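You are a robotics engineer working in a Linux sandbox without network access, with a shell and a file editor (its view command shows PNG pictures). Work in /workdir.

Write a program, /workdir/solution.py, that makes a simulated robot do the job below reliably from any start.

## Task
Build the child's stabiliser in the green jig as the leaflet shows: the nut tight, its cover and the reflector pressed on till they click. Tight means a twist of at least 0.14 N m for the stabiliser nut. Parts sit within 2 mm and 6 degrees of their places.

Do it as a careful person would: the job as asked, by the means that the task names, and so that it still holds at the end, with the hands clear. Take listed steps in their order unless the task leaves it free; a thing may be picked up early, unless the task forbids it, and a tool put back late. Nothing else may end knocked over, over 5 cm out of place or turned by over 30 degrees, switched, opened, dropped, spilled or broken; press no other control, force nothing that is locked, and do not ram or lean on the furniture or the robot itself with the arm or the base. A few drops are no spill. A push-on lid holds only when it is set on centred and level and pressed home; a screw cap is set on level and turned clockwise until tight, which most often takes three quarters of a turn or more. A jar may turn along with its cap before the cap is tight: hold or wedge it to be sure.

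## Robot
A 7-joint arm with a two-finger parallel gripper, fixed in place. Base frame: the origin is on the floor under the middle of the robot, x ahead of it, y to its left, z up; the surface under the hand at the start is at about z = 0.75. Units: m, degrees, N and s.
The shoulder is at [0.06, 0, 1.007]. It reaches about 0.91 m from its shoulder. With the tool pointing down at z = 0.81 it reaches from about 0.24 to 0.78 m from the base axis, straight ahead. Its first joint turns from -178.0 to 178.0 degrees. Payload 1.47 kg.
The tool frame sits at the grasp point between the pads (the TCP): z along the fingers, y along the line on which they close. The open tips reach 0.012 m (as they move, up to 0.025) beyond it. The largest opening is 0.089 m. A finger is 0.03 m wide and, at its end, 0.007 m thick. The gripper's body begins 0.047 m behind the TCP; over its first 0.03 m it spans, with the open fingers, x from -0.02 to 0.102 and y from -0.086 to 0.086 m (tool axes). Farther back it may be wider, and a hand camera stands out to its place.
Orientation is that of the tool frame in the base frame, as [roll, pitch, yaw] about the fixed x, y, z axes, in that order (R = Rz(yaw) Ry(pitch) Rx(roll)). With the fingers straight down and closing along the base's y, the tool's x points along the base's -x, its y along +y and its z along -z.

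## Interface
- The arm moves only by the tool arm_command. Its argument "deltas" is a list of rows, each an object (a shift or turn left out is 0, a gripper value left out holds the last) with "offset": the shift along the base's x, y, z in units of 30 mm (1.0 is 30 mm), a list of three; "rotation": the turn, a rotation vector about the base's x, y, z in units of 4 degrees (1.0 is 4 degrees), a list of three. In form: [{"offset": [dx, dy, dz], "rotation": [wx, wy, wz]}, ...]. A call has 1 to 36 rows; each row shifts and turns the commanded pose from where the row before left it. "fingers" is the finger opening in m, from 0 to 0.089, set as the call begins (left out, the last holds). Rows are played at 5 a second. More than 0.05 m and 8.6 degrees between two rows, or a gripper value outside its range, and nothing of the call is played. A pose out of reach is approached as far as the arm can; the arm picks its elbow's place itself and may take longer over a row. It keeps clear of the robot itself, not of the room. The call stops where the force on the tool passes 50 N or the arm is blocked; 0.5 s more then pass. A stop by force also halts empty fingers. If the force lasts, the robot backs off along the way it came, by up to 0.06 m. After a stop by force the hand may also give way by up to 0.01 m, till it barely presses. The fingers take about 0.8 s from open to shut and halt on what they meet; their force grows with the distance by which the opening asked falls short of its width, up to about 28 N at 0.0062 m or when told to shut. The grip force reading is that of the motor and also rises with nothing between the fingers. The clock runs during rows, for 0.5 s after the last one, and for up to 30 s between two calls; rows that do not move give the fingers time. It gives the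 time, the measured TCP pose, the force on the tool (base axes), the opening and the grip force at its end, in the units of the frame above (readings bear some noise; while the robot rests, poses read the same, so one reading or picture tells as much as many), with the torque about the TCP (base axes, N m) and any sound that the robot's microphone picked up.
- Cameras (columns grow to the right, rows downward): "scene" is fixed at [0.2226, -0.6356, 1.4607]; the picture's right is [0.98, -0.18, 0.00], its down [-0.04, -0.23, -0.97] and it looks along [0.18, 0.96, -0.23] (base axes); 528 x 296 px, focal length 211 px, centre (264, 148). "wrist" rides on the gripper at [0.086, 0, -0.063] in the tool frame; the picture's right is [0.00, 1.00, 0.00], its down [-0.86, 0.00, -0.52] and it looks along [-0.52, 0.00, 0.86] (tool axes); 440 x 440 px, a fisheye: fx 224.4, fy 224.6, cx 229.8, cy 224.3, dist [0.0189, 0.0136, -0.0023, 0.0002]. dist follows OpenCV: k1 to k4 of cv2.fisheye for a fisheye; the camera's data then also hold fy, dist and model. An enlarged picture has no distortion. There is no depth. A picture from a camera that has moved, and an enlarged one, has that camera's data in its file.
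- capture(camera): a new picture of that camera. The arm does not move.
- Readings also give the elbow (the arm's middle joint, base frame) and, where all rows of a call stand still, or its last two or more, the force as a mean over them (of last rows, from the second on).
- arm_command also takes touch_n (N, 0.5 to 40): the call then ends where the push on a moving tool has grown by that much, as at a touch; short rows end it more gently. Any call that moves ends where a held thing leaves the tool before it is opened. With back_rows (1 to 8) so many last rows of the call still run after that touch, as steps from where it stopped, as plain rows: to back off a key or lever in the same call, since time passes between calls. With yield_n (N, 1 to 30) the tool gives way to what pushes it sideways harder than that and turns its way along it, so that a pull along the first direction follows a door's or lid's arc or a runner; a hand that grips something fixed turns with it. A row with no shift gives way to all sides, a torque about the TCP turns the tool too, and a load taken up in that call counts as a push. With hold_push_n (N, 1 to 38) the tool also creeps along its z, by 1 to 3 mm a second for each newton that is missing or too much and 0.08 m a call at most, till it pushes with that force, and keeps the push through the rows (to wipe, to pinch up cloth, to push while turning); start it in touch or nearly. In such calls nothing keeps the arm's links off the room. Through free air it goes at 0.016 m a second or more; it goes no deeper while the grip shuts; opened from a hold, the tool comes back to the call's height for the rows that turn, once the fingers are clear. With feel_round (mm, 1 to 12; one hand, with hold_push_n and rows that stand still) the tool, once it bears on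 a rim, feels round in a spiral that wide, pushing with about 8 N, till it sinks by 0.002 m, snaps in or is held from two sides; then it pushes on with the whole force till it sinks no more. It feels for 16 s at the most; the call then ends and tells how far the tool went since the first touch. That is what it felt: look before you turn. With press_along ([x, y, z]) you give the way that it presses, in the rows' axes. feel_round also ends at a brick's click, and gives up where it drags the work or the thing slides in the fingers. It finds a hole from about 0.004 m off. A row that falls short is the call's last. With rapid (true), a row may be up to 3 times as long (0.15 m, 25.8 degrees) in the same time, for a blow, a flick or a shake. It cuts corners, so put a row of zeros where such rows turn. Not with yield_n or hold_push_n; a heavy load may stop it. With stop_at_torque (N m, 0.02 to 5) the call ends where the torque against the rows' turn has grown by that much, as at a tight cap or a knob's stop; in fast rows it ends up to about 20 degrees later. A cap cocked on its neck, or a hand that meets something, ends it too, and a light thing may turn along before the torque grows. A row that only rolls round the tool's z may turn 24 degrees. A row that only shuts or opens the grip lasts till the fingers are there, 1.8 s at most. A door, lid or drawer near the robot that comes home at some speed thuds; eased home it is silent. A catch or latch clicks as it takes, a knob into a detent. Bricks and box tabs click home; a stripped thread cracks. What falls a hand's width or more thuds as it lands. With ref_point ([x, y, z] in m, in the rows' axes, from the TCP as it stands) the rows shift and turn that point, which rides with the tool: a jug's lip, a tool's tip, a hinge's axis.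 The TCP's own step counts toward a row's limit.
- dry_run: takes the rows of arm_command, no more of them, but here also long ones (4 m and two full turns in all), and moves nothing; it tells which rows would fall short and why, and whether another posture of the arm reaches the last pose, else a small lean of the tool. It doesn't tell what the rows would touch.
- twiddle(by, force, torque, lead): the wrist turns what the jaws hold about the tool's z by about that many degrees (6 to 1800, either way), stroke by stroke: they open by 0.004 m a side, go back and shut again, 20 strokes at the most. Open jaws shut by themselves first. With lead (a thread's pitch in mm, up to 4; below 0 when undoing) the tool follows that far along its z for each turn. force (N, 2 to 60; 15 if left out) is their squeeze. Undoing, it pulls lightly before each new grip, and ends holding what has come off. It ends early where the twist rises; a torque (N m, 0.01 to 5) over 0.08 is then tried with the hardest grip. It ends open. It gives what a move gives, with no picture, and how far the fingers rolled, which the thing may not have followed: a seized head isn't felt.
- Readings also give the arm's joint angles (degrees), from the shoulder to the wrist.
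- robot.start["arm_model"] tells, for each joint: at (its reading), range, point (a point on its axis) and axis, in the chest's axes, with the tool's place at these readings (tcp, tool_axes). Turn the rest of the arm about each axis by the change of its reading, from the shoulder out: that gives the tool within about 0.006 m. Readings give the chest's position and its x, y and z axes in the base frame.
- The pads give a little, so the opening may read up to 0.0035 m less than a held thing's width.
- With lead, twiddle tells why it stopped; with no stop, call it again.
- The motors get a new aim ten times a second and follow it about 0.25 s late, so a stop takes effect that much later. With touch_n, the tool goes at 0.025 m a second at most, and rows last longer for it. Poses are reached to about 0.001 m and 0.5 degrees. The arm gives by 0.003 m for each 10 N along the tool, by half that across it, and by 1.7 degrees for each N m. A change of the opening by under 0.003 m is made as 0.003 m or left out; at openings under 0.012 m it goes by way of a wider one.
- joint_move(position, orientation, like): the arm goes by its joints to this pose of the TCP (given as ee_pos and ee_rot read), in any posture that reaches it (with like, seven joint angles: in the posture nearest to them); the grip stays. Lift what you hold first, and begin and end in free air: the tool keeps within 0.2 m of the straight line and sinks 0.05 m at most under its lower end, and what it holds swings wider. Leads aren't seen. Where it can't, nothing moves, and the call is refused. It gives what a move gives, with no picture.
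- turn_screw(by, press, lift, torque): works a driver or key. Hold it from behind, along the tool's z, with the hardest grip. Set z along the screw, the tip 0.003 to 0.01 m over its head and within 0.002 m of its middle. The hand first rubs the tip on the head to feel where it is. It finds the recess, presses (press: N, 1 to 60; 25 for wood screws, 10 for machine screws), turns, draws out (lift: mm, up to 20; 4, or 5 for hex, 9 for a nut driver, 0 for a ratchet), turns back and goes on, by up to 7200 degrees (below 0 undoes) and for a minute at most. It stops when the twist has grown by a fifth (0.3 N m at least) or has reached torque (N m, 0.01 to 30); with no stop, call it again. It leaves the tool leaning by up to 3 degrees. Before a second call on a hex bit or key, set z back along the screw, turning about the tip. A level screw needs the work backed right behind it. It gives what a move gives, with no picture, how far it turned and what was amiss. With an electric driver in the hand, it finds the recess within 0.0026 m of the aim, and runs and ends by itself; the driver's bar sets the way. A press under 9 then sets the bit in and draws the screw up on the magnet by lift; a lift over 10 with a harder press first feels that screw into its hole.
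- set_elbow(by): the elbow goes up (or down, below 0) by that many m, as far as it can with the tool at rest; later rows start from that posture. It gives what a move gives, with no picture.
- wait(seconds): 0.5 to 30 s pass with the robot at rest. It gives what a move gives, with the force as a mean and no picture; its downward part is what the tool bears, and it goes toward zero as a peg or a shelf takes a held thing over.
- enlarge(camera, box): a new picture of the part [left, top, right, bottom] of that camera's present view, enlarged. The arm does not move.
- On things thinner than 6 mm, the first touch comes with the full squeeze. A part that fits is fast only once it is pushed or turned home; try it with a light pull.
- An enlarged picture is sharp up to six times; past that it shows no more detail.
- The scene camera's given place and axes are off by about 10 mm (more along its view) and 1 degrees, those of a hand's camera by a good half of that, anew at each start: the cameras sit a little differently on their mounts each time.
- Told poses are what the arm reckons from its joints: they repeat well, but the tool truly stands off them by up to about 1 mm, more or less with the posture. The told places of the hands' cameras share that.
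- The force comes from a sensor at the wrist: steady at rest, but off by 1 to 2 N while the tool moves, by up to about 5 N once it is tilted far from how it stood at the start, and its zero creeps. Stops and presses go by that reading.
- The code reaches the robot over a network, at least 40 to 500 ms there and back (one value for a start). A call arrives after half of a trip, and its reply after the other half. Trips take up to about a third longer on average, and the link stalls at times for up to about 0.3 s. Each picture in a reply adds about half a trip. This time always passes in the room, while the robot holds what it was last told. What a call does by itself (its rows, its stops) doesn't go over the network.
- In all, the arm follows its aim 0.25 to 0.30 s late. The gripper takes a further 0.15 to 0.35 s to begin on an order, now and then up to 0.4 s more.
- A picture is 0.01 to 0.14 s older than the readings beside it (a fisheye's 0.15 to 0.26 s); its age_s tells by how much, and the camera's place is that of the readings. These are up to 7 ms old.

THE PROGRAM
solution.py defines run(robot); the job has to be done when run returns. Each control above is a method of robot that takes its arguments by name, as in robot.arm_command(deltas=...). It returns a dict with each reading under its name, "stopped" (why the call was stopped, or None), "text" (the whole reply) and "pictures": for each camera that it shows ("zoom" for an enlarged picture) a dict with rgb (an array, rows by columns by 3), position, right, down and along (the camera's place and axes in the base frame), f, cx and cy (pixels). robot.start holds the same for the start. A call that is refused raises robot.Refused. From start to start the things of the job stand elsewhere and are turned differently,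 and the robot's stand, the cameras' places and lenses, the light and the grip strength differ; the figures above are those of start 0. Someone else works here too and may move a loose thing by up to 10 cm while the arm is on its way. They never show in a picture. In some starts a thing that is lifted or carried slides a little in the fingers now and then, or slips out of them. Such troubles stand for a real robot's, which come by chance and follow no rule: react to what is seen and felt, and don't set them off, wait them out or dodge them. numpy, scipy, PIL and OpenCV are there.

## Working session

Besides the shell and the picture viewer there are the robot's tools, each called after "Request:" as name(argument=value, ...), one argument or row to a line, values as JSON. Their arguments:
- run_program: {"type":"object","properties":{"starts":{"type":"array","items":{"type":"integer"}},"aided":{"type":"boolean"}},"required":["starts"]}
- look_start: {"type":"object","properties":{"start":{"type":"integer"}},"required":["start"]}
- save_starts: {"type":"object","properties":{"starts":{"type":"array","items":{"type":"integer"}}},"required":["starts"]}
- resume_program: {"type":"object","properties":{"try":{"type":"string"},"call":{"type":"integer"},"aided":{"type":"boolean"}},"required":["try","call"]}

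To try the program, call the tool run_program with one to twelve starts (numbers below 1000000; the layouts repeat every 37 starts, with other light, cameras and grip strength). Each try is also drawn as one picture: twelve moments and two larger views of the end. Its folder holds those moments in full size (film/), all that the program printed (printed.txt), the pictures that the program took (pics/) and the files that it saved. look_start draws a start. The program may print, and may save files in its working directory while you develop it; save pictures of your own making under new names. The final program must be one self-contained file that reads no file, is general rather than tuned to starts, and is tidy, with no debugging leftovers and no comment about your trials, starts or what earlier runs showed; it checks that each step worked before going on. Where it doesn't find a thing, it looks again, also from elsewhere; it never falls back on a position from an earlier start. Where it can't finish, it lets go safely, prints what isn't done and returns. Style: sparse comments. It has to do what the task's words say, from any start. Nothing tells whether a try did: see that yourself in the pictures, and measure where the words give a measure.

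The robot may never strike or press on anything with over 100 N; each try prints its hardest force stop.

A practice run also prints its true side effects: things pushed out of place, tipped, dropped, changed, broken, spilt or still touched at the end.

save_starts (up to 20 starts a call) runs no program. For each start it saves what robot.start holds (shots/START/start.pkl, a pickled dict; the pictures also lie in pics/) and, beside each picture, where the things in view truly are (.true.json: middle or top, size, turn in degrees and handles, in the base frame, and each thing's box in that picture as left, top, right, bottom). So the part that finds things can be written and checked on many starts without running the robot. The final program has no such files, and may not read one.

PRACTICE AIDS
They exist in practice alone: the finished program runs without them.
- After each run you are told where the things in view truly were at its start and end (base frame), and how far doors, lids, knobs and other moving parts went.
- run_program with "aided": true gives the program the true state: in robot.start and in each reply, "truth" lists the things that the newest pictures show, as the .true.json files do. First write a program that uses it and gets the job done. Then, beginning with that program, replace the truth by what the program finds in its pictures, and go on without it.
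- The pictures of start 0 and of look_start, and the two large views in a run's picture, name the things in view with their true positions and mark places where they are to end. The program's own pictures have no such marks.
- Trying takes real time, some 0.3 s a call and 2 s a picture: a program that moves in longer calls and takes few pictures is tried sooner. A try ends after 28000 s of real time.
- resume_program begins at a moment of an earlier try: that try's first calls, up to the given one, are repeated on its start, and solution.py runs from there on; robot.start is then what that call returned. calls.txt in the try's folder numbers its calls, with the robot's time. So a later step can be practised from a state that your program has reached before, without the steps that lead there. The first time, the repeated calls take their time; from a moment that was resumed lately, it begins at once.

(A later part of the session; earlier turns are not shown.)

```bash
cd /workdir && cat src/g_job.py src/e_find.py
```

```text
# ---------------------------------------------------------------- the job

# Each part's foot is lowered from the entry, where it meets the assembly, to where it stops; it ends at its seat.
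Step = namedtuple("Step", "name kind x entry stop seat")
STEPS = [Step("bolt", BOLT, 0, 17.3, 12.5, 12.5),
         Step("first washer", WASHER, 0, 77, 21, 18.4),
         Step("bush", BUSH, 0, 77, 21.5, 21.5),
         Step("wheel", WHEEL, 0, 77, 20.9, 20.9),
         Step("second washer", WASHER, 0, 77, 57, 55),
         Step("leg", LEG, 0, 77, 58.5, 58.5),
         Step("third washer", WASHER, 0, 77, 64, 61.5),
         Step("nut", NUT, 0, 77, 73.5, 64.3),
         Step("cover", COVER, 0, 73, 66.2, 64.5),
         Step("reflector", REFLECTOR, REFLECTOR_HOLE, 61.5, 58.5, 56.5)]
TIGHT = 0.2
ATTEMPTS = 14


class Job(Hand):
    def __init__(self, robot):
        super().__init__(robot)
        self.todo = list(STEPS)
        self.placed = None
        self.clicks = self.vain_searches = 0

    def build(self):
        self.persist(self.find_way_about, "finding the jig and the parts", 3)
        while self.todo:
            self.placed, self.clicks, self.vain_searches = None, self.arm.clicks, 0
            self.persist(self.mount, self.todo[0].name, ATTEMPTS)
            self.todo.pop(0)

    def persist(self, action, name, attempts):
        for _ in range(attempts):
            try:
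                return action()
            except (Trouble, self.arm.robot.Refused) as trouble:
                print(f"{name}: {trouble}")
                self.arm.rest()
        raise Lost(f"{name}: too many attempts")

    def wanted(self):
        return [step.kind for step in self.todo]

    def find_way_about(self):
        self.find_jig()
        self.calibrate()
        self.survey(self.wanted())

    def mount(self):
        step = self.todo[0]
        self.free_hand()
        if not self.placed:
            self.check_assembly(step)
        if not self.placed:
            self.find_missing()
            self.clear_way()
            self.fetch(step.kind)
            self.insert(step)
        if step.kind is NUT:
            self.tighten(step)
        if step.kind in (COVER, REFLECTOR):
            self.press_home(step)

    def free_hand(self):
        """Brings the hand up and empty, whatever went wrong before."""
        if self.held and not self.holds():
            self.release()
        if self.clearance(self.arm.tool, self.arm.gap, self.obstacles(), self.load() if self.held else ()) < 10:
            on_axis = norm((self.arm.tool.p - self.jig.p)[:2]) < 70
            self.arm.shift(UP * max(20, self.level + (135 if on_axis else 80) - self.arm.tool.p[2]), step=8)
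        if self.held:
            self.put_down()

    def find_missing(self):
        """Where a search finds nothing or a stand has moved, the whole bench is taken in anew."""
        for _ in range(4):
            kind = next((kind for kind in self.wanted() if self.lacks(kind)), None)
            if kind is None:
                return
            expected, part = self.last_seen.get(kind), self.seek(kind)
            self.vain_searches += part is None
            if self.vain_searches > 2:
                raise Lost(f"the {kind.name} is nowhere to be seen")
            if part is None or self.on_stand(part) and expected is not None and norm(part.middle - expected) > 15:
                self.survey(self.wanted())
        raise Trouble("parts are missing")

    def lacks(self, kind):
        return sum(part.kind is kind for part in self.loose) < self.wanted().count(kind)

    def seat(self, step, height):
        return self.jig * Frame((step.x, 0, height))

    def clear_way(self):
        """Moves aside the parts that the wheel and the leg would cover or hem in."""
        coming = [Part(step.kind, self.seat(step, step.seat)) for step in self.todo if step.kind in (WHEEL, LEG)]
        if len(coming) < 2:
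            return
        points = np.vstack([part.points() for part in coming])
        for part in [part for part in self.loose if part.kind not in (BOLT, BUSH, WHEEL, LEG, self.todo[0].kind)]:
            away = norm((part.middle - self.jig.p)[:2])
            if away < 130 and not self.on_stand(part):
                plan = self.plan_pick(part, points) if away > 62 + part.kind.size else None
                if plan is None or plan.room < 3:
                    self.pick(part)
                    self.put_down()
        self.find_missing()

    def fetch(self, kind):
        """Takes up a part of this kind; one that lies or is hard to get at is first stood up in the open."""
        for _ in range(4):
            parts = [part for part in self.loose if part.kind is kind]
            if self.pick(min(parts, key=lambda part: (self.on_stand(part), norm(part.middle - self.arm.shoulder)))):
                return
            self.put_down()
            self.find_missing()
        raise Trouble(f"the {kind.name} does not stay upright")

    def height(self):
        return (self.arm.tool * self.grip).p[2] - self.level

    def plan_seat(self, step):
        frames = spins(self.seat(step, step.stop), range(0, 360, step.kind.period or 10))
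        seat = self.best_of(frames, (2, step.entry - step.stop + 2, step.entry - step.stop + 20))
        if seat is None:
            raise Trouble(f"the {step.kind.name} needs another grip")
        return seat

    def insert(self, step):
        kind, arm, rise = step.kind, self.arm, step.entry - step.stop
        self.carry(self.plan_seat(step).moved(UP * (rise + 15)))
        self.regauge()
        seat = self.plan_seat(step)
        self.carry(seat.moved(UP * (rise + 15)))
        self.lower(self.tool_for(seat.moved(UP * (rise + 2.5))))
        for attempt in range(3):
            self.regauge()
            arm.move(self.tool_for(seat.moved(UP * (rise + 2))), step=1.5, touch_n=4)
            if self.slide_on(step, attempt == 0):
                break
            arm.shift(UP * max(2, step.entry + 3 - self.height()), step=3)
        else:
            raise Trouble(f"the {kind.name} does not go on")
        if kind in (COVER, REFLECTOR) and arm.clicks == self.clicks:
            if self.height() < step.stop - 3.3:
                raise Trouble(f"the {kind.name} does not meet its seat")
            arm.shift(-UP * 14, step=1.0, touch_n=30)
        self.release()
        arm.shift(UP * (rise + 30))
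        self.confirm(step, [self.camera.close(seat(kind.middle), kind.size * 1.1 + 12)])
        if not self.placed:
            raise Trouble(f"the {kind.name} is not seen on its seat")

    def descend(self, step):
        """Lowers the part till it touches; gives how far it is from its stop."""
        self.check_grip()
        self.arm.shift(UP * (step.stop - 4 * (step.kind is not WASHER) - self.height()), step=1.5, touch_n=4)
        self.check_grip()
        return self.height() - step.stop

    def slide_on(self, step, first):
        """Tells whether the part got down to its stop. One that touches at another height than
        expected sits nearer to or farther from the camera than it seemed."""
        arm, rise = self.arm, step.entry - step.stop
        short = self.descend(step)
        if short < min(4, 0.3 * rise):
            return True
        if first and short > 0.6 * rise and 1.5 < abs(short - rise) < 7:
            ray = self.grip(step.kind.grip) - self.camera.mount.p
            self.grip = self.grip.moved(ray * (rise - short) / (arm.tool.R[2] @ ray))
            return False
        arm.play(still(8), hold_push_n=8, feel_round=3, press_along=DOWN)
        if not arm.reply["stopped"] and self.height() > step.stop + short - 1.5:
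            return False
        return arm.clicks > self.clicks or self.descend(step) < min(4, 0.6 * rise)

    def find_on_axis(self, step, views, top):
        """The part's frame where it sits on its axis, from its seat up to the top height, and the share of it found."""
        kind, post = step.kind, [POST.at(self.jig)]
        frames = spins(self.seat(step, step.seat), range(0, 60, 4) if kind.period == 60 else range(-3, 4) if kind is LEG else (0,))
        shifts = np.array([shift + UP * z for z in np.arange(-2, top - step.seat, 0.3) for shift in grid_of(0.5, 0.5)])
        frame = rank(views, kind.shape, frames, shifts, post)[0]
        return fit(views, kind.shape, frame, (0.5, 0.5, 1, 0.5, 0.5, 1.0 * bool(kind.period)), boxes=post)

    def confirm(self, step, views):
        """Counts the part as placed if the views show it on its seat."""
        frame, support = self.find_on_axis(step, views, step.stop + 3)
        if support > step.kind.bar and step.seat - 2.5 < frame.p[2] - self.level < step.stop + (4.5 if len(views) == 1 else 3):
            self.placed = Part(step.kind, frame)
            self.built.append(self.placed)

    def check_assembly(self, step):
        """A part that left the fingers over its seat may have fallen into place, or hang on the bolt."""
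        kind, seat = step.kind, Part(step.kind, self.seat(step, step.seat))
        if not self.lacks(kind) or kind not in self.last_seen or norm((self.last_seen[kind] - seat.middle)[:2]) > 30:
            return
        self.arm.fingers(OPEN)
        views = self.look_round(seat.middle + UP * (step.entry - step.seat) / 2, kind.size * 1.1 + 40)
        if len(views) < 2:
            raise Trouble("the assembly cannot be looked at")
        self.confirm(step, views)
        if not self.placed:
            leaning = [spun for lean in (0, 6, 12, 20, 30) for spun in spins(seat.frame * Frame((0, 0, 0), turn(0, lean, 0)), range(0, 360, 360 // (lean // 2 + 1)))]
            shifts = np.array([shift + UP * z for z in np.arange(step.stop - step.seat + 2, step.entry - step.seat + 3, 1.0) for shift in grid_of(3, 1)])
            frame = rank(views, kind.shape, leaning, shifts, blur=0.6)[0]
            frame, support = fit(views, kind.shape, frame, (2, 2, 2, 5, 5, 20 * bool(kind.period)), (1.5, 1.0, 0.5, 0.3))
            if support > kind.bar and frame.p[2] - self.level > step.stop + 1.5:
                self.note(Part(kind, frame, fallen=True))

    def look_again(self, step):
        """Measures the placed part anew, from where the hand is or else from all round."""
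        part = self.placed
        frame, support = self.find_on_axis(step, [self.look_at(part, 14)], step.stop + 4)
        if support < part.kind.bar:
            frame, support = self.find_on_axis(step, self.look_round(part.middle, part.kind.size + 30) or [self.look_at(part)], step.stop + 4)
        if support < part.kind.bar - 0.1:
            self.unseat()
        part.frame = frame
        return frame.p[2] - self.level

    def unseat(self):
        part, self.placed = self.placed, None
        self.built.remove(part)
        self.last_seen[part.kind] = part.middle
        raise Trouble(f"the {part.kind.name} is not on its seat")

    def tighten(self, step):
        arm, nut = self.arm, self.placed
        for _ in range(6):
            tool = self.tool_over(nut, NUT.low, NUT.width, nut.frame.yaw + np.arange(30, 360, 60))
            arm.fingers(NUT.width + 9)
            self.go(tool.moved(UP * 25))
            self.lower(tool)
            stopped = arm.twiddle(by=1800, force=15, torque=TIGHT, lead=1.5)["stopped"] or ""
            height = self.look_again(step)
            if "torque asked" in stopped:
                if height < step.seat + 3.5:
                    return
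                self.lower(self.tool_over(nut, NUT.low, NUT.width, [arm.tool.yaw]))
                arm.twiddle(by=-180, force=30, lead=-1.5)
                self.look_again(step)
        raise Trouble("the nut is not tight")

    def press_home(self, step):
        """Presses the part from above with the shut fingers, unless it has clicked and sits home."""
        arm, part = self.arm, self.placed
        if arm.clicks > self.clicks and part.frame.p[2] - self.level < step.seat + 1.5:
            return
        tool = self.tool_over(part, part.kind.body[:, 2].max(), 0, self.jig.yaw + np.arange(0, 360, 30))
        self.go(tool.moved(UP * 25))
        arm.fingers(0)
        self.lower(tool.moved(-UP * 5))
        if arm.tool.p[2] > tool.p[2] + 4:
            self.unseat()
        arm.shift(-UP * 18, step=1.0, touch_n=34)
        arm.shift(UP * 35)
        arm.fingers(part.kind.width + 9)
        if self.look_again(step) > step.seat + (2 if arm.clicks > self.clicks else 0.8):
            raise Trouble(f"the {part.kind.name} did not click home")

    def stand_clear(self):
        """Lets go of anything still held, on whatever is under it, and lifts the hand away."""
        arm = self.arm
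        arm.rest()
        if self.held:
            arm.shift(UP * min(-1, self.level + 20 - arm.tool.p[2]), step=4, touch_n=3)
            self.release()
        if not (self.leaflet and self.look_from(self.jig(40, -30, 60), 240, np.zeros(3), 120)):
            arm.shift(UP * max(5, self.level + 220 - arm.tool.p[2]), step=5, touch_n=5)


def run(robot):
    job = Job(robot)
    try:
        job.build()
        print("The stabiliser is built.")
    except (Lost, robot.Refused) as reason:
        print(f"Not done: {', '.join(step.name for step in job.todo)} ({reason})")
    job.stand_clear()
# ---------------------------------------------------------------- finding the parts

STATIONS = [(-380, 40), (-270, 190), (-250, 10), (-110, -10), (30, -30), (170, -30), (300, -10), (450, 0), (380, 150)]
FAR_STATIONS = [(560, -20), (540, 150), (-480, 0), (-440, 220)]
STANDS = {WASHER: PEG_BOARD, LEG: LEG_REST}
STAND_HEIGHT = 20.0


class Finder(Site):
    def __init__(self, robot):
        super().__init__(robot)
        self.last_seen = {}
        self.bare = np.zeros((0, 4))
        self.looks = 0
        self.finds = []

    def on_ground(self, points):
        """The points put down on the bench or on what stands there."""
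        points = points * (1, 1, 0) + UP * self.level
        heights = self.level + 8 * (PLATE.at(self.jig).distance(points + UP) < 0)
        for wheel in (part.frame.p for part in self.built if part.kind is WHEEL):
            away = norm((points - wheel)[..., :2])
            heights = np.where(away < 56, wheel[2] + np.where(away < RECESS, RECESS_FLOOR, 21), heights)
        return points + UP * (heights - self.level)[..., None]

    def on_stand(self, part):
        return part.kind in STANDS and part.frame.lean < 8 and abs(part.frame.p[2] - self.level - STAND_HEIGHT) < 4 \
            and PLATE.at(self.jig).distance(part.frame.p) > 25

    def note(self, part):
        self.loose.append(part)
        if self.on_stand(part):
            self.stands += [box.at(part.frame) for box in STANDS[part.kind]]

    def forget(self, part):
        self.loose.remove(part)
        self.last_seen[part.kind] = part.middle

    def known(self):
        """Points on the parts whose places are known, of the wheel only on its tyre."""
        return np.vstack([self.jig(SCREWS)] + [part.frame(part.kind.body[(part.kind is not WHEEL) | (norm(part.kind.body[:, :2]) > 46)])
                                               for part in self.loose + self.built])

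    def sight(self, view):
        return Sight(view, self.bench_tint, self.screens())

    def look_from(self, point, height, aside, radius):
        """A picture of the point from above and a shift aside, or None where the hand cannot get."""
        try:
            self.go(self.viewpoint(point, height, aside))
        except Trouble:
            return None
        return self.camera.close(point, radius)

    def look_round(self, point, radius):
        """Pictures of the point from three sides."""
        self.looks += 1
        asides = [upright((0, 0, 0), self.jig.yaw + 120 * k + 50 * self.looks)(70, 0, 0) for k in range(3)]
        return [view for view in (self.look_from(point, 115 + 1.25 * radius, aside, radius) for aside in asides) if view]

    def look_at(self, part, margin=9):
        return self.camera.close(part.middle, part.kind.size * 1.1 + margin)

    def survey(self, wanted):
        """Looks over the whole bench and lists the loose parts that stand as they are meant to."""
        self.arm.fingers(OPEN)
        views = []
        for station in sorted(STATIONS, reverse=self.jig.local(self.arm.tool.p)[0] > 30):
            views.append(self.look_from(self.jig(*station, 0), 330, np.zeros(3), 175))
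            if station[0] == 30 and views[-1]:
                self.find_leaflet(self.camera.wide())
        views = [view for view in views if view]
        if len(views) < 4:
            raise Trouble("too few views of the bench")
        self.leaflet = fit(views, sheet_shape, self.leaflet, (6, 6, 0, 0, 0, 1.5), (8, 4, 2, 1))[0]
        sights = [self.sight(view) for view in views]
        finds = {part: score for kind in dict.fromkeys(wanted) for score, part in self.detect(sights, kind)}
        # From afar, an upturned reflector looks like the cover.
        doubtful = {part for part, score in finds.items() if score < 0.5 or part.kind is COVER}
        for _ in range(4):
            self.take_stock(sorted(finds, key=lambda part: (wanted.index(part.kind), -finds[part])), wanted, sights)
            try:
                for part in [part for part in self.loose if part in doubtful]:
                    self.measure(part)
                    doubtful.remove(part)
                return
            except Trouble:
                finds = {other: score for other, score in finds.items() if other.kind is not part.kind or norm(other.middle - part.middle) > 20}

    def detect(self, sights, kind):
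        spots = ground(self.jig(0, 72, 0), self.jig.yaw, 540, 197, 3 if kind.size > 40 else 1.5)
        found = spot_parts(sights, kind, self.on_ground(spots))
        if kind in STANDS:
            found += [(score * 1.4, frame) for score, frame in spot_parts(sights, kind, spots + UP * STAND_HEIGHT)]
        return [(score, Part(kind, frame)) for score, frame in found]

    def take_stock(self, parts, wanted, sights):
        """Notes the likeliest of the parts, as many as are wanted and no two at one place."""
        self.loose = []
        for part in parts:
            if sum(other.kind is part.kind for other in self.loose) < wanted.count(part.kind) \
                    and all(norm((part.middle - other.middle)[:2]) > (20 if other.kind is part.kind else 12) for other in self.loose + self.built):
                self.note(part)
        self.map_bench(sights)

    def map_bench(self, sights):
        """Notes how wide the bench is bare at each spot, and what else lies about; big things count as tall."""
        step, self.bulk = 3.0, np.zeros((0, 3))
        known, spots = self.obstacles(), ground(self.jig(0, 90, 0), self.jig.yaw, 540, 215, step)

        def shows_bench(points):
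            return np.max([np.prod(sight.read("bench", points), 0) for sight in sights], 0) > 0.5

        def apart(points, others):
            return cKDTree(others[:, :2]).query(points[..., :2])[0]

        bare = cv2.medianBlur(shows_bench(spots).astype(np.uint8), 3)
        under_parts = apart(spots, np.vstack([self.jig.p] + [part.points() for part in self.loose])) < 10
        self.bare = np.dstack([spots, cv2.distanceTransform(bare | under_parts, cv2.DIST_L2, 5) * step])[::3, ::3].reshape(-1, 4)
        clutter, bulk = [], [self.bulk]
        for sight in sights:
            strange = sight.view.sample(sight.beside(known, 10) * sight.maps["no bench"].astype(np.float32), sight.view.project(spots)) > 0.5
            strange &= (self.jig.local(spots)[..., 1] > BENCH_FRONT + 30) & (LEAFLET_FOOT.at(self.leaflet).distance(spots) > 8)
            _, patches, stats, _ = cv2.connectedComponentsWithStats(cv2.morphologyEx(strange.astype(np.uint8), cv2.MORPH_OPEN, np.ones((4, 4))))
            clutter.append(((patches > 0) & (bare == 0))[::2, ::2])
            big = spots[::2, ::2][((patches > 0) & (stats[patches, 4] * step ** 2 > 2500))[::2, ::2]]
            for height in (20, 50, 80) if len(big) else ():
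                points = big + (sight.view.eye.p - big) * height / (sight.view.eye.p[2] - self.level)
                bulk.append(points[~shows_bench(points[None])[0]])
        self.clutter = spots[::2, ::2][np.any(clutter, 0)] + UP * 12
        self.bulk = np.unique(np.round(np.vstack(bulk) / 6), axis=0) * 6

    def free_spots(self, kind):
        """Bare spots well away from other things, the assembly and the bench's edge; the roomy and near ones first."""
        spots, local = self.bare[:, :3], self.jig.local(self.bare[:, :3])
        room = np.minimum(self.bare[:, 3], cKDTree(self.obstacles()[:, :2]).query(spots[:, :2])[0]) - min(kind.size, 45)
        away = norm((spots - self.arm.shoulder)[:, :2])
        cost = norm(spots - self.arm.tool.p) - 12 * np.minimum(room, 45) + 4 * np.maximum(-40 - local[:, 1], 0)
        cost[(room < 5) | (local[:, 1] < BENCH_FRONT + 50) | (norm(local[:, :2]) < 100 + kind.size) | (away < 330) | (away > 640)] = np.inf
        chosen = []
        while len(chosen) < 6 and np.isfinite(cost.min()):
            chosen.append(spots[cost.argmin()])
            cost[norm(spots - chosen[-1]) < 45] = np.inf
        return chosen

    def seek(self, kind):
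        """Looks for a part however it lies, first where it was last seen and then all over the bench.
        A find that has led nowhere before counts for less."""
        self.arm.fingers(OPEN)
        near = self.last_seen.get(kind, self.jig.p) * (1, 1, 0) + UP * self.level
        finds = [(0.33, None)]
        for spot in self.suspects(kind, near):
            part, support = self.locate(kind, spot)
            if part:
                before = sum(norm(part.middle - find) < 6 for find in self.finds)
                finds.append((support - min(0.06 * before, max(0, support - 0.36)), part))
                if finds[-1][0] > (0.4 if kind is WHEEL else 0.5):
                    break
        _, part = max(finds, key=lambda find: find[0])
        if part:
            self.finds.append(part.middle)
            self.note(part)
        return part

    def suspects(self, kind, near):
        """Goes from view to view and gives each new spot at which something of the part's colour shows."""
        stations = sorted((self.jig(*station, 0) for station in STATIONS + FAR_STATIONS), key=lambda station: norm(station - near))
        tried = []
        for place in [near] * 3 + stations:
            self.looks += 1
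            view = self.look_from(place, 330, upright((0, 0, 0), 137 * self.looks)(70, 0, 0), 175)
            spots = blobs(self.sight(view), kind, self.known(), self.level + 8) if view else ()
            spots = [(norm(spot - near) - 150 * main, spot) for spot, main in spots] + [(60, near)] * (kind in self.last_seen)
            for _, spot in sorted(spots, key=lambda spot: spot[0]):
                if self.jig.local(spot)[1] > BENCH_FRONT - 10 and norm((spot - self.arm.shoulder)[:2]) < 900 \
                        and norm(spot - place) < 180 and all(norm(spot - other) > 20 for other in tried):
                    tried.append(spot)
                    yield self.on_ground(spot)

    def locate(self, kind, spot):
        sights = [self.sight(view) for view in self.look_round(spot + UP * 10, kind.size * 1.2 + 30)]
        frame, support = find_pose(sights, kind, spot, self.known(), self.screens(), self.on_ground) if len(sights) > 1 else (None, 0)
        return frame and Part(kind, frame, fallen=True), support

    def measure(self, part):
        """Takes a close look at a loose part, to find exactly where it is; gives the picture."""
        kind, screens = part.kind, self.screens()
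        self.go(self.viewpoint(part.middle + UP * 5, 170))
        view = self.look_at(part, 24 if part.fallen else 18)
        frames, angles = [part.frame], (0,)

        def best_of(frames):
            starts = [search(view, kind.shape, spins(frame, angles, frame(kind.middle)), grid_of(5, 0.3), screens) for frame in frames]
            fits = [fit([view], kind.shape, frame, (2, 2, 0.3, 0, 0, 3 * bool(kind.period)), boxes=screens) for frame in starts]
            return max(fits, key=lambda f: f[1], default=(None, 0))

        if not part.fallen:
            spots = ground(part.middle, 0, 16 + kind.size / 3, 16 + kind.size / 3, 1.0)
            spots = spots * (1, 1, 0) + UP * (self.level + STAND_HEIGHT) if self.on_stand(part) else self.on_ground(spots)
            frames += [frame for _, frame in spot_parts([self.sight(view)], kind, spots)[:1]]
            angles = {0: (0,), 60: range(0, 60, 4), 360: range(-9, 10)}[kind.period]
        frame, support = best_of(frames)
        if support < (0.33 if part.fallen else kind.bar):
            self.forget(part)
            if part.fallen:  # it may have rolled on
                frame, support = best_of(resting_poses([view], shader([self.sight(view)], kind, self.known()), kind, part.middle, screens, self.on_ground))
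            if support < kind.bar:
                raise Trouble(f"the {kind.name} is not where it seemed to be")
            self.note(part)
        part.frame = frame
        return view
```

```bash
cd /workdir && cat src/a_core.py src/c_things.py
```

```text
"""Builds the child's stabiliser in the green jig. Lengths are in mm, angles in degrees."""
from collections import namedtuple
from functools import lru_cache
from itertools import product

import cv2
import numpy as np
from scipy.optimize import least_squares
from scipy.spatial import cKDTree
from scipy.spatial.transform import Rotation

UP = np.array([0.0, 0.0, 1.0])
DOWN = [0, 0, -1]
OPEN = 88.0


class Trouble(Exception):
    """A step did not work."""


class Lost(Exception):
    """The job cannot be finished."""


# ---------------------------------------------------------------- geometry

def vec(*xs):
    return np.array(xs, float)


def norm(v):
    return np.linalg.norm(v, axis=-1)


def wrap(angle, period=360.0):
    return (angle + period / 2) % period - period / 2


def bearing(v):
    return np.degrees(np.arctan2(v[1], v[0]))


def turn(*rotvec):
    return cv2.Rodrigues(np.radians(vec(*rotvec)))[0]


def turn_of(R):
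    return np.degrees(Rotation.from_matrix(R).as_rotvec())


class Frame:
    def __init__(self, p, R=np.eye(3)):
        self.p, self.R = np.array(p, float), R

    def __call__(self, *local):
        return np.asarray(local[0] if len(local) == 1 else local, float) @ self.R.T + self.p

    def __mul__(self, other):
        return Frame(self(other.p), self.R @ other.R)

    def local(self, points):
        return (points - self.p) @ self.R

    def inverse(self):
        return Frame(-self.p @ self.R, self.R.T)

    def moved(self, shift):
        return Frame(self.p + shift, self.R)

    @property
    def yaw(self):
        return bearing(self.R[:, 0])

    @property
    def lean(self):
        return np.degrees(np.arccos(np.clip(self.R[2, 2], -1, 1)))


def upright(p, yaw=0.0):
    return Frame(p, turn(0, 0, yaw))


def tool_frame(p, yaw, tilt=0.0, cant=0.0):
    """Fingers down with the camera towards yaw; a tilt swings the camera over the fingertips, a cant lifts one finger."""
    return Frame(p, turn(0, 0, yaw) @ turn(0, -tilt, 0) @ turn(180 - cant, 0, 0))


def tool_angles(tool):
    x, y, z = tool.R[2]
    return vec(tool.yaw, *np.degrees([np.arctan2(x, np.hypot(y, z)), np.arctan2(y, -z)]))


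def box_distance(points, middle, half):
    out = np.abs(points - middle) - half
    return norm(np.maximum(out, 0)) + np.minimum(out.max(-1), 0)


class Box:
    def __init__(self, x, y, z, frame=Frame((0, 0, 0))):
        self.span, self.frame = np.sort(vec(x, y, z)), frame
        self.middle, self.half = self.span.mean(1), np.ptp(self.span, axis=1) / 2

    def at(self, frame):
        return Box(*self.span, frame * self.frame)

    def distance(self, points):
        return box_distance(self.frame.local(points), self.middle, self.half)

    def hides(self, eye, points, margin=0.0):
        eye = self.frame.local(eye)
        way = self.frame.local(points) - eye + 1e-9
        a, b = (self.span[:, 0] - margin - eye) / way, (self.span[:, 1] + margin - eye) / way
        return np.maximum(np.minimum(a, b).max(-1), 0) < np.minimum(np.maximum(a, b).min(-1), 1)

    def skin(self, step=6.0):
        axes = [np.linspace(lo, hi, int(np.ceil((hi - lo) / step)) + 1) for lo, hi in self.span]
        grid = np.stack(np.meshgrid(*axes), -1).reshape(-1, 3)
        return self.frame(grid[((grid == self.span[:, 0]) | (grid == self.span[:, 1])).any(1)])


def drum(radius, low, high):
    """Points on the wall and top of an upright cylinder."""
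    rims = [(radius, z) for z in np.linspace(low, high, int((high - low) / 6) + 2)]
    rims += [(r, high) for r in np.arange(0.1, radius, 6)]
    return np.vstack([ring(r, z, int(r * 1.5) + 6)[:, :3] for r, z in rims])


# Outlines are rows of a point and its tangent.
def ring(radius, z, n=48, start=0.0, end=360.0, x=0.0):
    a = np.radians(start + (np.arange(n) + 0.5) * (end - start) / n)
    return np.c_[x + radius * np.cos(a), radius * np.sin(a), np.full(n, z), -np.sin(a), np.cos(a), np.zeros(n)]


def line(a, b, n=10):
    a, b = vec(*a), vec(*b)
    return np.c_[a + np.linspace(0.1, 0.9, n)[:, None] * (b - a), np.tile((b - a) / norm(b - a), (n, 1))]


def hexagon(flats, z):
    corners = ring(flats / 3 ** 0.5, z, 6)[:, :3]
    return np.vstack([line(corners[k - 1], corners[k], 8) for k in range(6)])


def facing(outline, eye, slope=0):
    """The points of an anticlockwise outline whose face the eye sees. The slope is that of the face's
    normal: 0 on an outer wall, 90 on a top and 180 in a bore."""
    normals = np.cos(np.radians(slope)) * np.cross(outline[:, 3:], UP) + np.sin(np.radians(slope)) * UP
    return outline[(normals * (eye - outline[:, :3])).sum(1) > 0]


def circles(eye, *edges):
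    """What the eye sees of a round thing's edges, each given by its radius, height and slope."""
    return np.vstack([facing(ring(radius, z, int(np.clip(5 * radius, 32, 64))), eye, slope) for radius, z, slope in edges])


def flanks(radius, low, high, eye, n=12):
    """The two side lines of an upright cylinder."""
    away = np.hypot(eye[0], eye[1])
    if away < radius + 25:
        return np.zeros((0, 6))
    angles = np.radians(bearing(eye)) + vec(-1, 1) * np.arccos(radius / away)
    feet = radius * np.c_[np.cos(angles), np.sin(angles)]
    return np.vstack([line((*f, low), (*f, high), n) for f in feet])


# ---------------------------------------------------------------- the arm

def tip_depth(gap):
    """How far the fingertips reach beyond the tool's origin."""
    return np.sqrt(55.0 ** 2 - (gap / 2 - 9.0) ** 2) - 30.0


# The gripper's body, the wrist and the camera.
HAND_BODY = [Box((-22, 22), (-53, 53), (-78, -47)), Box((-28, 28), (-53, 53), (-95, -78)), Box((-39, 39), (-53, 53), (-160, -95)),
             Box((-62, -30), (-18, 18), (-130, -78)), Box((-48, 48), (-62, 62), (-300, -160)),
             Box((66, 108), (-15, 15), (-88, -46)), Box((30, 90), (-7, 7), (-125, -70))]


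@lru_cache(None)
def finger_boxes(gap, side=1):
    """A finger from its tip to its root, then its bent outer link in slices."""
    tip, inner = tip_depth(gap), gap / 2
    swing = np.radians(60.5) - np.arcsin((inner - 9) / 55)
    elbow = 35 + 55.5 * np.cos(swing), -91 + 55.5 * np.sin(swing)
    sizes = [(15.5, inner + 8, tip - 16, tip), (16, inner + 15, tip - 44, tip - 16), (17, inner + 24, -50, tip - 44)]
    cuts = np.linspace(-95, tip - 44, 8)
    for low, high in zip(cuts, cuts[1:]):
        outer = np.interp(np.clip(elbow[1], low, high), (-98, elbow[1] - 3, elbow[1] + 6, tip - 44), (46, elbow[0], elbow[0], inner + 19))
        sizes.append((9, outer + 1, low, high))
    return [Box((-x, x), (side * inner, side * outer), z) for x, outer, *z in sizes]


@lru_cache(None)
def half_hand(gap):
    """The middles and half sizes of the boxes on one side of the hand."""
    boxes = finger_boxes(gap) + HAND_BODY
    return np.array([box.middle for box in boxes]), np.array([box.half for box in boxes])


class Arm:
    def __init__(self, robot):
        self.robot, self.clicks = robot, 0
        self.read(robot.start)
        self.aim = self.tool
        model = robot.start["arm_model"]
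        chest = vec(*robot.start["chest position"]) * 1000
        self.zero, self.limits = vec(*model["at"]), np.array(model["range"])
        self.pivots = np.array(model["point"]) * 1000 + chest
        self.axes = np.array(model["axis"]) / norm(np.array(model["axis"]))[:, None]
        self.home = Frame(vec(*model["tcp"]) * 1000 + chest, self.tool.R)
        self.shoulder = self.pivots[0]

    def read(self, reply):
        self.reply = reply
        self.tool = Frame(vec(*reply["ee_pos"]) * 1000, Rotation.from_euler("xyz", reply["ee_rot"], degrees=True).as_matrix())
        self.gap = reply["finger_gap"] * 1000
        self.force = vec(*reply["wrist_force"])
        self.joints = vec(*reply["joint angles"])
        self.clicks += any(sound in str(reply.get("heard")) for sound in ("snap", "click"))
        return reply

    def forward(self, joints):
        chain, pivots, axes = Frame((0, 0, 0)), [], []
        for pivot, axis, angle in zip(self.pivots, self.axes, joints - self.zero):
            pivots.append(chain(pivot))
            axes.append(chain.R @ axis)
            R = turn(*axis * angle)
            chain = chain * Frame(pivot - R @ pivot, R)
        return chain * self.home, np.array(pivots), np.array(axes)

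    def wrist_roll(self, tool):
        return wrap(bearing(tool.p - self.shoulder) - tool.yaw)

    def wrist_point(self, tool):
        flange = tool(0, 0, -247)
        out = flange - self.shoulder
        out -= tool.R[:, 2] * (out @ tool.R[:, 2])
        return flange - 76 * out / norm(out)

    def stretch(self, tool):
        return norm(self.wrist_point(tool) - self.shoulder)

    def wrist_angles(self, tool):
        """About how the last three joints stand for this pose, with the elbow up."""
        out = self.wrist_point(tool) - self.shoulder
        span = norm(out)
        droop = np.degrees(np.arccos(np.clip((351 ** 2 + span ** 2 - 298 ** 2) / (702 * span), -1, 1)) - np.arcsin(out[2] / span)) + 12.75
        along, aside, above = tool.R[:, 2] @ turn(0, 0, bearing(out)) @ turn(0, droop, 0)
        hinge = np.cross(turn(0, 0, bearing(out)) @ turn(0, droop, 0)[:, 0], tool.R[:, 2]) @ tool.R
        return np.degrees([np.arctan2(aside, -above), np.arccos(along), np.arctan2(-hinge[0], -hinge[1])])

    def reaches(self, tool, slack=0):
        (twist, bend, roll), (_, tilt, cant) = self.wrist_angles(tool), tool_angles(tool)
        return 230 - slack < self.stretch(tool) < 641 + slack / 4 and abs(self.wrist_roll(tool)) < 158 + slack \
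            and abs(twist) < 95 + slack and bend > 24 - slack and abs(roll) < 160 + slack and tilt < 72 + slack / 4 and abs(cant) < 50

    def tangled(self):
        return abs(self.joints[6] - self.wrist_angles(self.tool)[2]) > 60 or self.joints[5] < 5 or abs(self.joints[2]) > 95

    def raise_elbow(self):
        """The arm lets its elbow sink sideways to spare the wrist, which brings the forearm near the bench."""
        elbow, wrist = self.forward(self.joints)[1][3:5] - self.shoulder
        if abs(np.cross(wrist, elbow)[2]) / norm(wrist[:2]) > 120 and elbow[2] < 170:
            self.read(self.robot.set_elbow(by=0.25))

    def pulled_in(self, tool):
        inward = (self.shoulder - tool.p) * (1, 1, 0)
        for _ in range(4):
            tool = tool.moved(inward / norm(inward) * max(0, self.stretch(tool) - 640) * 1.2)
        return tool

    def posture(self, tool):
        """Joint angles for the pose with the elbow up."""
        joints = vec(bearing(tool.p - self.shoulder), 20, 0, 90, 0, 70, self.wrist_roll(tool))
        for _ in range(40):
            now, pivots, axes = self.forward(joints)
            miss = np.r_[tool.p - now.p, 300 * np.radians(turn_of(tool.R @ now.R.T))]
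            J = np.r_[np.cross(axes, now.p - pivots).T, 300 * axes.T]
            step = np.degrees(J.T @ np.linalg.solve(J @ J.T + 100 * np.eye(6), miss))
            joints = np.clip(joints + step * min(1, 20 / (np.abs(step).max() + 1e-9)), *self.limits.T)
        return joints

    def swing_to(self, tool):
        angles = Rotation.from_matrix(tool.R).as_euler("xyz", degrees=True)
        self.read(self.robot.joint_move(position=(tool.p / 1000).tolist(), orientation=angles.tolist(),
                                        like=self.posture(tool).tolist()))
        self.aim = self.tool

    def between(self, a, b, step, angle=8.0):
        """Poses from a to b that turn the way round the wrist allows."""
        angles, sweep = tool_angles(a), tool_angles(b) - tool_angles(a)
        sweep[0] = wrap(bearing(b.p - self.shoulder) - bearing(a.p - self.shoulder)) - self.wrist_roll(b) + self.wrist_roll(a)
        n = int(max(norm(b.p - a.p) / step, norm(sweep) / angle)) + 1
        return [tool_frame(a.p + (b.p - a.p) * k / n, *angles + sweep * k / n) for k in range(1, n)] + [b]

    def play(self, steps, **options):
        """Runs steps of shift and turn; tells whether they all ran."""
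        rows = []
        for shift, spin in steps:
            n = int(max(norm(shift) / 49, norm(spin) / 8.5)) + 1
            rows += [{"offset": (shift / n / 30).tolist(), "rotation": (spin / n / 4).tolist()}] * n
        for k in range(0, len(rows), 36):
            if self.read(self.robot.arm_command(deltas=rows[k:k + 36], **options))["stopped"]:
                self.aim = self.tool
                return False
        # The tool scatters round its aim, so each reading corrects the aim only in part.
        miss = self.tool.p - self.aim.p - sum(shift for shift, _ in steps)
        self.aim = self.tool.moved(-0.7 * miss * (norm(miss) < 2))
        return True

    def follow(self, poses, **options):
        steps = [(b.p - a.p, turn_of(b.R @ a.R.T)) for a, b in zip([self.aim] + poses, poses)]
        return self.play(steps + still(2), **options)

    def move(self, tool, step=35.0, **options):
        return self.follow(self.between(self.aim, tool, step), **options)

    def shift(self, by, step=20.0, **options):
        n = int(norm(by) / step) + 1
        return self.play([(by / n, np.zeros(3))] * n + still(2), **options)

    def fingers(self, gap):
        rows = 4 + int(abs(gap - self.gap) / 20)
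        self.play(still(rows), fingers=min(gap, OPEN) / 1000)

    def twiddle(self, **options):
        """Turns what is between the fingers, then draws them off it and unwinds the wrist."""
        reply = self.read(self.robot.twiddle(**options))
        self.aim = self.tool
        self.shift(UP * 25)
        excess = self.joints[6] - np.clip(self.joints[6], -100, 100)
        rows = int(abs(excess) / 8) + 1
        self.play([(np.zeros(3), UP * excess / rows)] * rows + still(2))
        return reply

    def rest(self):
        self.read(self.robot.wait(seconds=0.5))


def still(rows):
    return [(np.zeros(3), np.zeros(3))] * rows


# ---------------------------------------------------------------- the things

# The jig's frame lies on the bench under the socket, with x towards the post.
PLATE = Box((-42, 168), (-30, 30), (0, 8))
POST = Box((127, 143), (-19, 19), (8, 102))
BOSS_TOP = 18.0
BENCH_FRONT = -121.0
SCREWS = vec((-33, -21, 8), (-33, 21, 8), (159, -21, 8), (159, 21, 8))
JIG_POINTS = np.vstack([Box((-42, 168), (-30, 30), (8, 8)).skin(5), POST.skin(5), drum(20, 8, 13), drum(17, 13, BOSS_TOP)])


def socket_shape(eye):
    return np.vstack([ring(16.9, BOSS_TOP), hexagon(17.6, BOSS_TOP)])


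def jig_shape(eye):
    corners = [(-41.7, -29.8, 7.8), (167.6, -29.8, 7.8), (167.6, 29.8, 7.8), (-41.7, 29.8, 7.8)]
    rim = np.vstack([line(corners[k - 1], corners[k], (14, 44)[k % 2]) for k in range(4)])
    foot = facing(rim, eye) * (1, 1, 0, 1, 1, 1)
    edges = np.vstack([socket_shape(eye), facing(rim, eye, 180), foot])
    return edges[~POST.hides(eye, edges[:, :3], 1.0)]


# The leaflet's frame lies in its sheet, at the middle of the lower edge, with y up the page.
SHEET = Box((-213, 213), (-4, 306), (-3, 1))
SHEET_SLOPE = Frame((0, 0, 3.5), turn(60, 0, 0))
LEAFLET_FOOT = Box((-210, 210), (0, 196), (0, 2))
LEAFLET_POINTS = np.vstack([SHEET_SLOPE(Box((-210, 210), (-3, 303), (0, 0)).skin(8)), Box((-210, 210), (160, 196), (2, 2)).skin(10)])


def sheet_shape(eye):
    corners = [(-210, 220, 0), (-210, 0, 0), (210, 0, 0), (210, 220, 0)]
    edges = np.vstack([line(a, b, 40) for a, b in zip(corners, corners[1:])])
    return np.c_[SHEET_SLOPE(edges[:, :3]), edges[:, 3:] @ SHEET_SLOPE.R.T]


def greenness(view):
    red, yellow, _ = tints(view.smooth)
    return ramp(-red, 0.08, 0.2) * ramp(yellow, 0.0, 0.1)


def spot_jig(view, level):
    """The place of a green plate of the jig's size in a wide picture, which way round unknown."""
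    points = ground((*view.eye.p[:2], level + 6), 0, 520, 520, 4.0)
    seen = view.shows(points)
    green = view.sample(greenness(view), view.project(points)) * seen
    bare = view.sample(ramp(tints(view.smooth)[0], 0.03, 0.09), view.project(points)) * seen
    best = (0.0, None)
    for yaw in range(0, 180, 4):
        x, y = np.abs(np.moveaxis(ground((0, 0, 0), -yaw, 132, 132, 4.0)[..., :2], -1, 0))
        inside, around = (x < 100) & (y < 27), (x < 122) & (y < 49) & ((x > 108) | (y > 35))
        score = cv2.filter2D(green, -1, inside / inside.sum()) * cv2.filter2D(bare, -1, around / around.sum())
        if score.max() > best[0]:
            middle = points.reshape(-1, 3)[score.argmax()]
            best = (score.max(), upright((*middle[:2], level), yaw))
    return best[1] if best[0] > 0.45 else None


def spot_leaflet(view, near, bench_tint, reach, swing):
    """The leaflet's place, searched for round the frame given, or None."""
    red, yellow, light = tints(view.smooth)
    paper = ramp(red + yellow - sum(bench_tint[:2]), -0.12, -0.24) * ramp(red, -0.15, -0.08) * ramp(light - bench_tint[2], -0.5, -0.2)
    edges = sheet_shape(None)
    outward = np.cross(edges[:, 3:], SHEET_SLOPE.R[:, 2])
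    scores, frames = [], [near]
    for step, turn_step in ((10, 3.0), (3, 1.0)):
        best, shifts = (0.0, frames[-1]), grid_of(reach, step)
        for angle in np.arange(-swing, swing + 0.1, turn_step):
            frame = frames[-1] * upright((0, 0, 0), angle)
            inner, outer = (view.sample(paper, view.project(frame(edges[::2, :3] + side * outward[::2]) + shifts[:, None]))
                            for side in (-step - 3, step + 3))
            score = (inner * (1 - outer)).mean(1)
            if score.max() > best[0]:
                best = (score.max(), frame.moved(shifts[score.argmax()]))
        scores.append(best[0])
        frames.append(best[1])
        reach, swing = 12, 3
    return fit([view], sheet_shape, frames[-1], (4, 4, 0, 0, 0, 1.5), (4, 2))[0] if max(scores) > 0.4 else None
```

```bash
cd /workdir && ls runs | tail -12; for r in 055 056 057 058; do echo == $r; grep -hE "HELD|lost" runs/${r}_*/log.txt | cut -c1-150; done; grep -n "WASHER =" -B12 -A3 src/c_units.py | head -60
```

```text
051_start34
051_start35
051_start36
052_start35
052_start63
052_start70
053_start63
054_start63
055_start63
056_start63
057_start63
058_start63
== 055
== 056
== 057
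== 058
t G6 32 0 4 0 0 (28, 24.3) | z 1.1 1.0 2.2 F 0.7 4.8 6.3 gap 23.3 24.4 lost [-1.  1.  0.] 0
t G0 STOP 32 0 4 0 -12 (28, 24.3) | z 1.2 1.2 3.5 F 0.5 2.9 0.0 gap 24.4 24.4 lost [-1.  1.  0.] 0
t G1 32 0 4 10 -12 (28, 24.3) | z 1.4 1.4 2.1 F 0.4 4.1 4.9 gap 23.7 22.9 lost [0. 1. 0.] 0
t G3 32 0 4 15 -14 (28, 24.3) | z 1.2 1.1 1.5 F 0.8 4.1 4.3 gap 24.1 24.8 lost [-1.  1.  0.] 0
t G7 32 0 4 -10 12 (28, 24.3) | z 1.0 0.9 1.2 F 0.6 4.6 4.1 gap 23.7 23.7 HELD [10.1 -0.8 -0.1] 0
t G12 32 0 4 60 -14 (28, 24.3) | z 1.5 1.4 1.6 F 0.6 4.6 4.8 gap 23.7 23.7 HELD [-13.9   0.3   1.2] 0
t G0 STOP 32 0 4 0 0 (27, 23.5) | z 1.0 1.0 3.3 F 0.7 4.1 2.5 gap 19.6 23.7 lost [-1.  2.  0.] 0
t G0 STOP 32 0 4 0 -12 (27, 23.5) | z 1.2 1.1 3.0 F 0.7 4.1 -0.2 gap 24.1 24.1 lost [-1.  0.  0.] 0
t G2 STOP 32 0 4 10 -12 (27, 23.5) | z 0.7 0.7 1.5 F 0.7 4.1 1.7 gap 24.1 23.3 lost [-1.  2.  0.] 0
t G2 32 0 4 15 -14 (27, 23.5) | z 0.7 0.7 1.5 F 0.9 4.1 4.4 gap 24.1 22.9 lost [-1.  0.  0.] 0
t G1 32 0 4 -10 12 (27, 23.5) | z 1.2 1.1 1.4 F 0.8 4.2 4.6 gap 23.7 22.9 lost [-1. -1.  0.] 0
t G26 STOP 32 0 4 60 -14 (27, 23.5) | z 1.4 1.3 1.5 F 0.5 4.1 0.6 gap 23.7 32.9 lost [0. 2. 0.] 0
t G18 STOP 32 0 4 0 0 (26.5, 22.5) | z 1.3 1.2 1.7 F 1.1 2.8 1.5 gap 23.7 13.3 lost [ 2. -1.  0.] 0
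t G2 STOP 32 0 4 0 -12 (26.5, 22.5) | z 1.3 1.2 1.6 F 0.9 5.0 0.9 gap 23.7 22.9 lost [ 2. -2.  0.] 0
t G4 STOP 32 0 4 10 -12 (26.5, 22.5) | z 1.4 1.3 2.0 F 0.7 4.8 3.2 gap 24.1 22.9 lost [-2.  0.  0.] 0
t G27 32 0 4 15 -14 (26.5, 22.5) | z 1.4 1.3 1.8 F 0.6 4.7 5.0 gap 24.1 24.1 lost [-1.  0.  0.] 0
t G0 STOP 32 0 4 -10 12 (26.5, 22.5) | z 1.3 1.1 3.1 F 0.9 4.6 0.2 gap 22.9 22.9 lost [-1.  1.  0.] 0
t G0 32 0 4 60 -14 (26.5, 22.5) | z 1.4 1.3 1.5 F 0.9 2.8 4.6 gap 21.8 21.8 lost [6. 5. 0.] 0
t G15 32 0 4 0 0 (26, 20) | z 1.2 1.1 2.3 F 0.4 4.5 5.3 gap 22.9 14.4 lost [1. 1. 0.] 1
t G0 STOP 32 0 4 0 -12 (26, 20) | z 1.3 1.2 4.0 F -0.1 4.2 0.9 gap 20.4 20.4 lost [-1.  0.  0.] 0
t G18 32 0 4 10 -12 (26, 20) | z 1.1 1.1 1.6 F 0.1 3.5 6.3 gap 24.1 23.7 HELD [-11.6   0.3  -0.3] 1
t G0 STOP 32 0 4 15 -14 (26, 20) | z 1.2 1.1 2.5 F 0.5 2.5 0.9 gap 20.4 20.0 lost [-1.  3.  0.] 0
t G1 32 0 4 -10 12 (26, 20) | z 1.0 1.0 2.9 F 0.3 4.7 7.1 gap 20.4 19.6 lost [-1.  0.  0.] 0
t G16 32 0 4 60 -14 (26, 20) | z 1.6 1.5 1.6 F 0.4 3.8 3.4 gap 23.7 23.7 HELD [-14.7  -0.5   0.5] 0
t G22 32 0 4 0 0 (26, 0) | z 1.3 1.2 3.2 F 0.4 4.6 7.0 gap 0.0 0.0 lost [1. 0. 0.] 0
t G23 32 0 4 0 -12 (26, 0) | z 1.1 1.0 1.4 F 0.3 4.2 3.8 gap 23.7 23.3 HELD [-13.1   0.   -0.5] 1
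t G21 STOP 32 0 4 10 -12 (26, 0) | z 1.2 1.1 2.5 F 0.5 4.1 1.7 gap 0.0 0.0 lost [-1.  2.  0.] 0
t G22 STOP 32 0 4 15 -14 (26, 0) | z 1.0 0.9 2.0 F 0.0 2.5 1.3 gap 0.0 0.0 lost [0. 0. 0.] 0
t G22 STOP 32 0 4 -10 12 (26, 0) | z 0.8 0.8 2.8 F 1.0 4.9 1.2 gap 0.0 0.0 lost [-2.  1.  0.] 0
t G28 32 0 4 60 -14 (26, 0) | z 1.3 1.3 1.5 F 0.2 3.9 3.9 gap 23.7 23.7 HELD [-13.7  -0.4   0.6] 0
t G26 32 0 4 0 0 (27, 23.5, 0) | z 1.2 1.2 1.6 F 0.3 4.6 4.8 gap 23.7 4.4 lost [-2.  5.  0.] 0
t G28 32 0 4 0 -12 (27, 23.5, 0) | z 1.4 1.3 1.8 F 0.4 4.5 3.5 gap 23.7 23.3 HELD [-14.6  -0.2  -0.6] 0
t G22 STOP 32 0 4 10 -12 (27, 23.5, 0) | z 1.0 0.9 2.6 F 0.4 4.4 1.7 gap 0.0 0.0 lost [-1.  1.  0.] 0
t G22 32 0 4 15 -14 (27, 23.5, 0) | z 1.3 1.2 2.7 F 0.7 2.6 2.9 gap 0.0 0.0 lost [0. 2. 0.] 0
t G26 32 0 4 -10 12 (27, 23.5, 0) | z 1.1 1.1 1.4 F 0.4 4.5 4.0 gap 23.7 23.7 HELD [11.3 -0.3 -0.3] 1
t G24 32 0 4 60 -14 (27, 23.5, 0) | z 1.4 1.3 1.6 F 0.4 4.4 4.9 gap 23.7 13.7 lost [ 37. -19.   0.] 0
85-        """All the edges that the eye sees."""
86-        edges = np.vstack([self.edges] + [flanks(r, low, high, eye, int((high - low) / 2)) for r, low, high in self.round])
87-        way = (eye - self.middle) / norm(eye - self.middle)
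88-        return edges[~self.contains(edges[:, None, :3] + np.geomspace(0.7, 2 * self.size, 16)[:, None] * way).any(1)]
89-
90-    def shape(self, eye):
91-        """From above, only the edges that show best."""
92-        away = eye - self.grip
93-        return self.from_above(eye) if away[2] > 0.3 * norm(away) else self.outline(eye)
94-
95-
96-BOLT = Kind("bolt", ["steel", "tinted"], bolt_shape, 0.6, 10, (0, 0, 52), 34, [(9.8, 0, 6.4), (5, 6.4, 65)], period=60)
97:WASHER = Kind("washer", ["steel", "tinted"], washer_shape, 0.55, 25, (0, 0, 2.5), -2, [(12.5, 0, 2.5)], bore=(5.4, 2.5), two_way=True)
98-BUSH = Kind("bush", ["brass"], bush_shape, 0.55, 15, (0, 0, 24), 10, [(7.5, 0, 34)], bore=(5.3, 34), two_way=True)
99-WHEEL = Kind("wheel", ["pink"], wheel_shape, 0.55, 30, (0, 0, 28), 21, [(58, 0, 21), (15, 21, 33)], bore=(7.8, 33))
100-# Between hub and rim the wheel is sunk.
```

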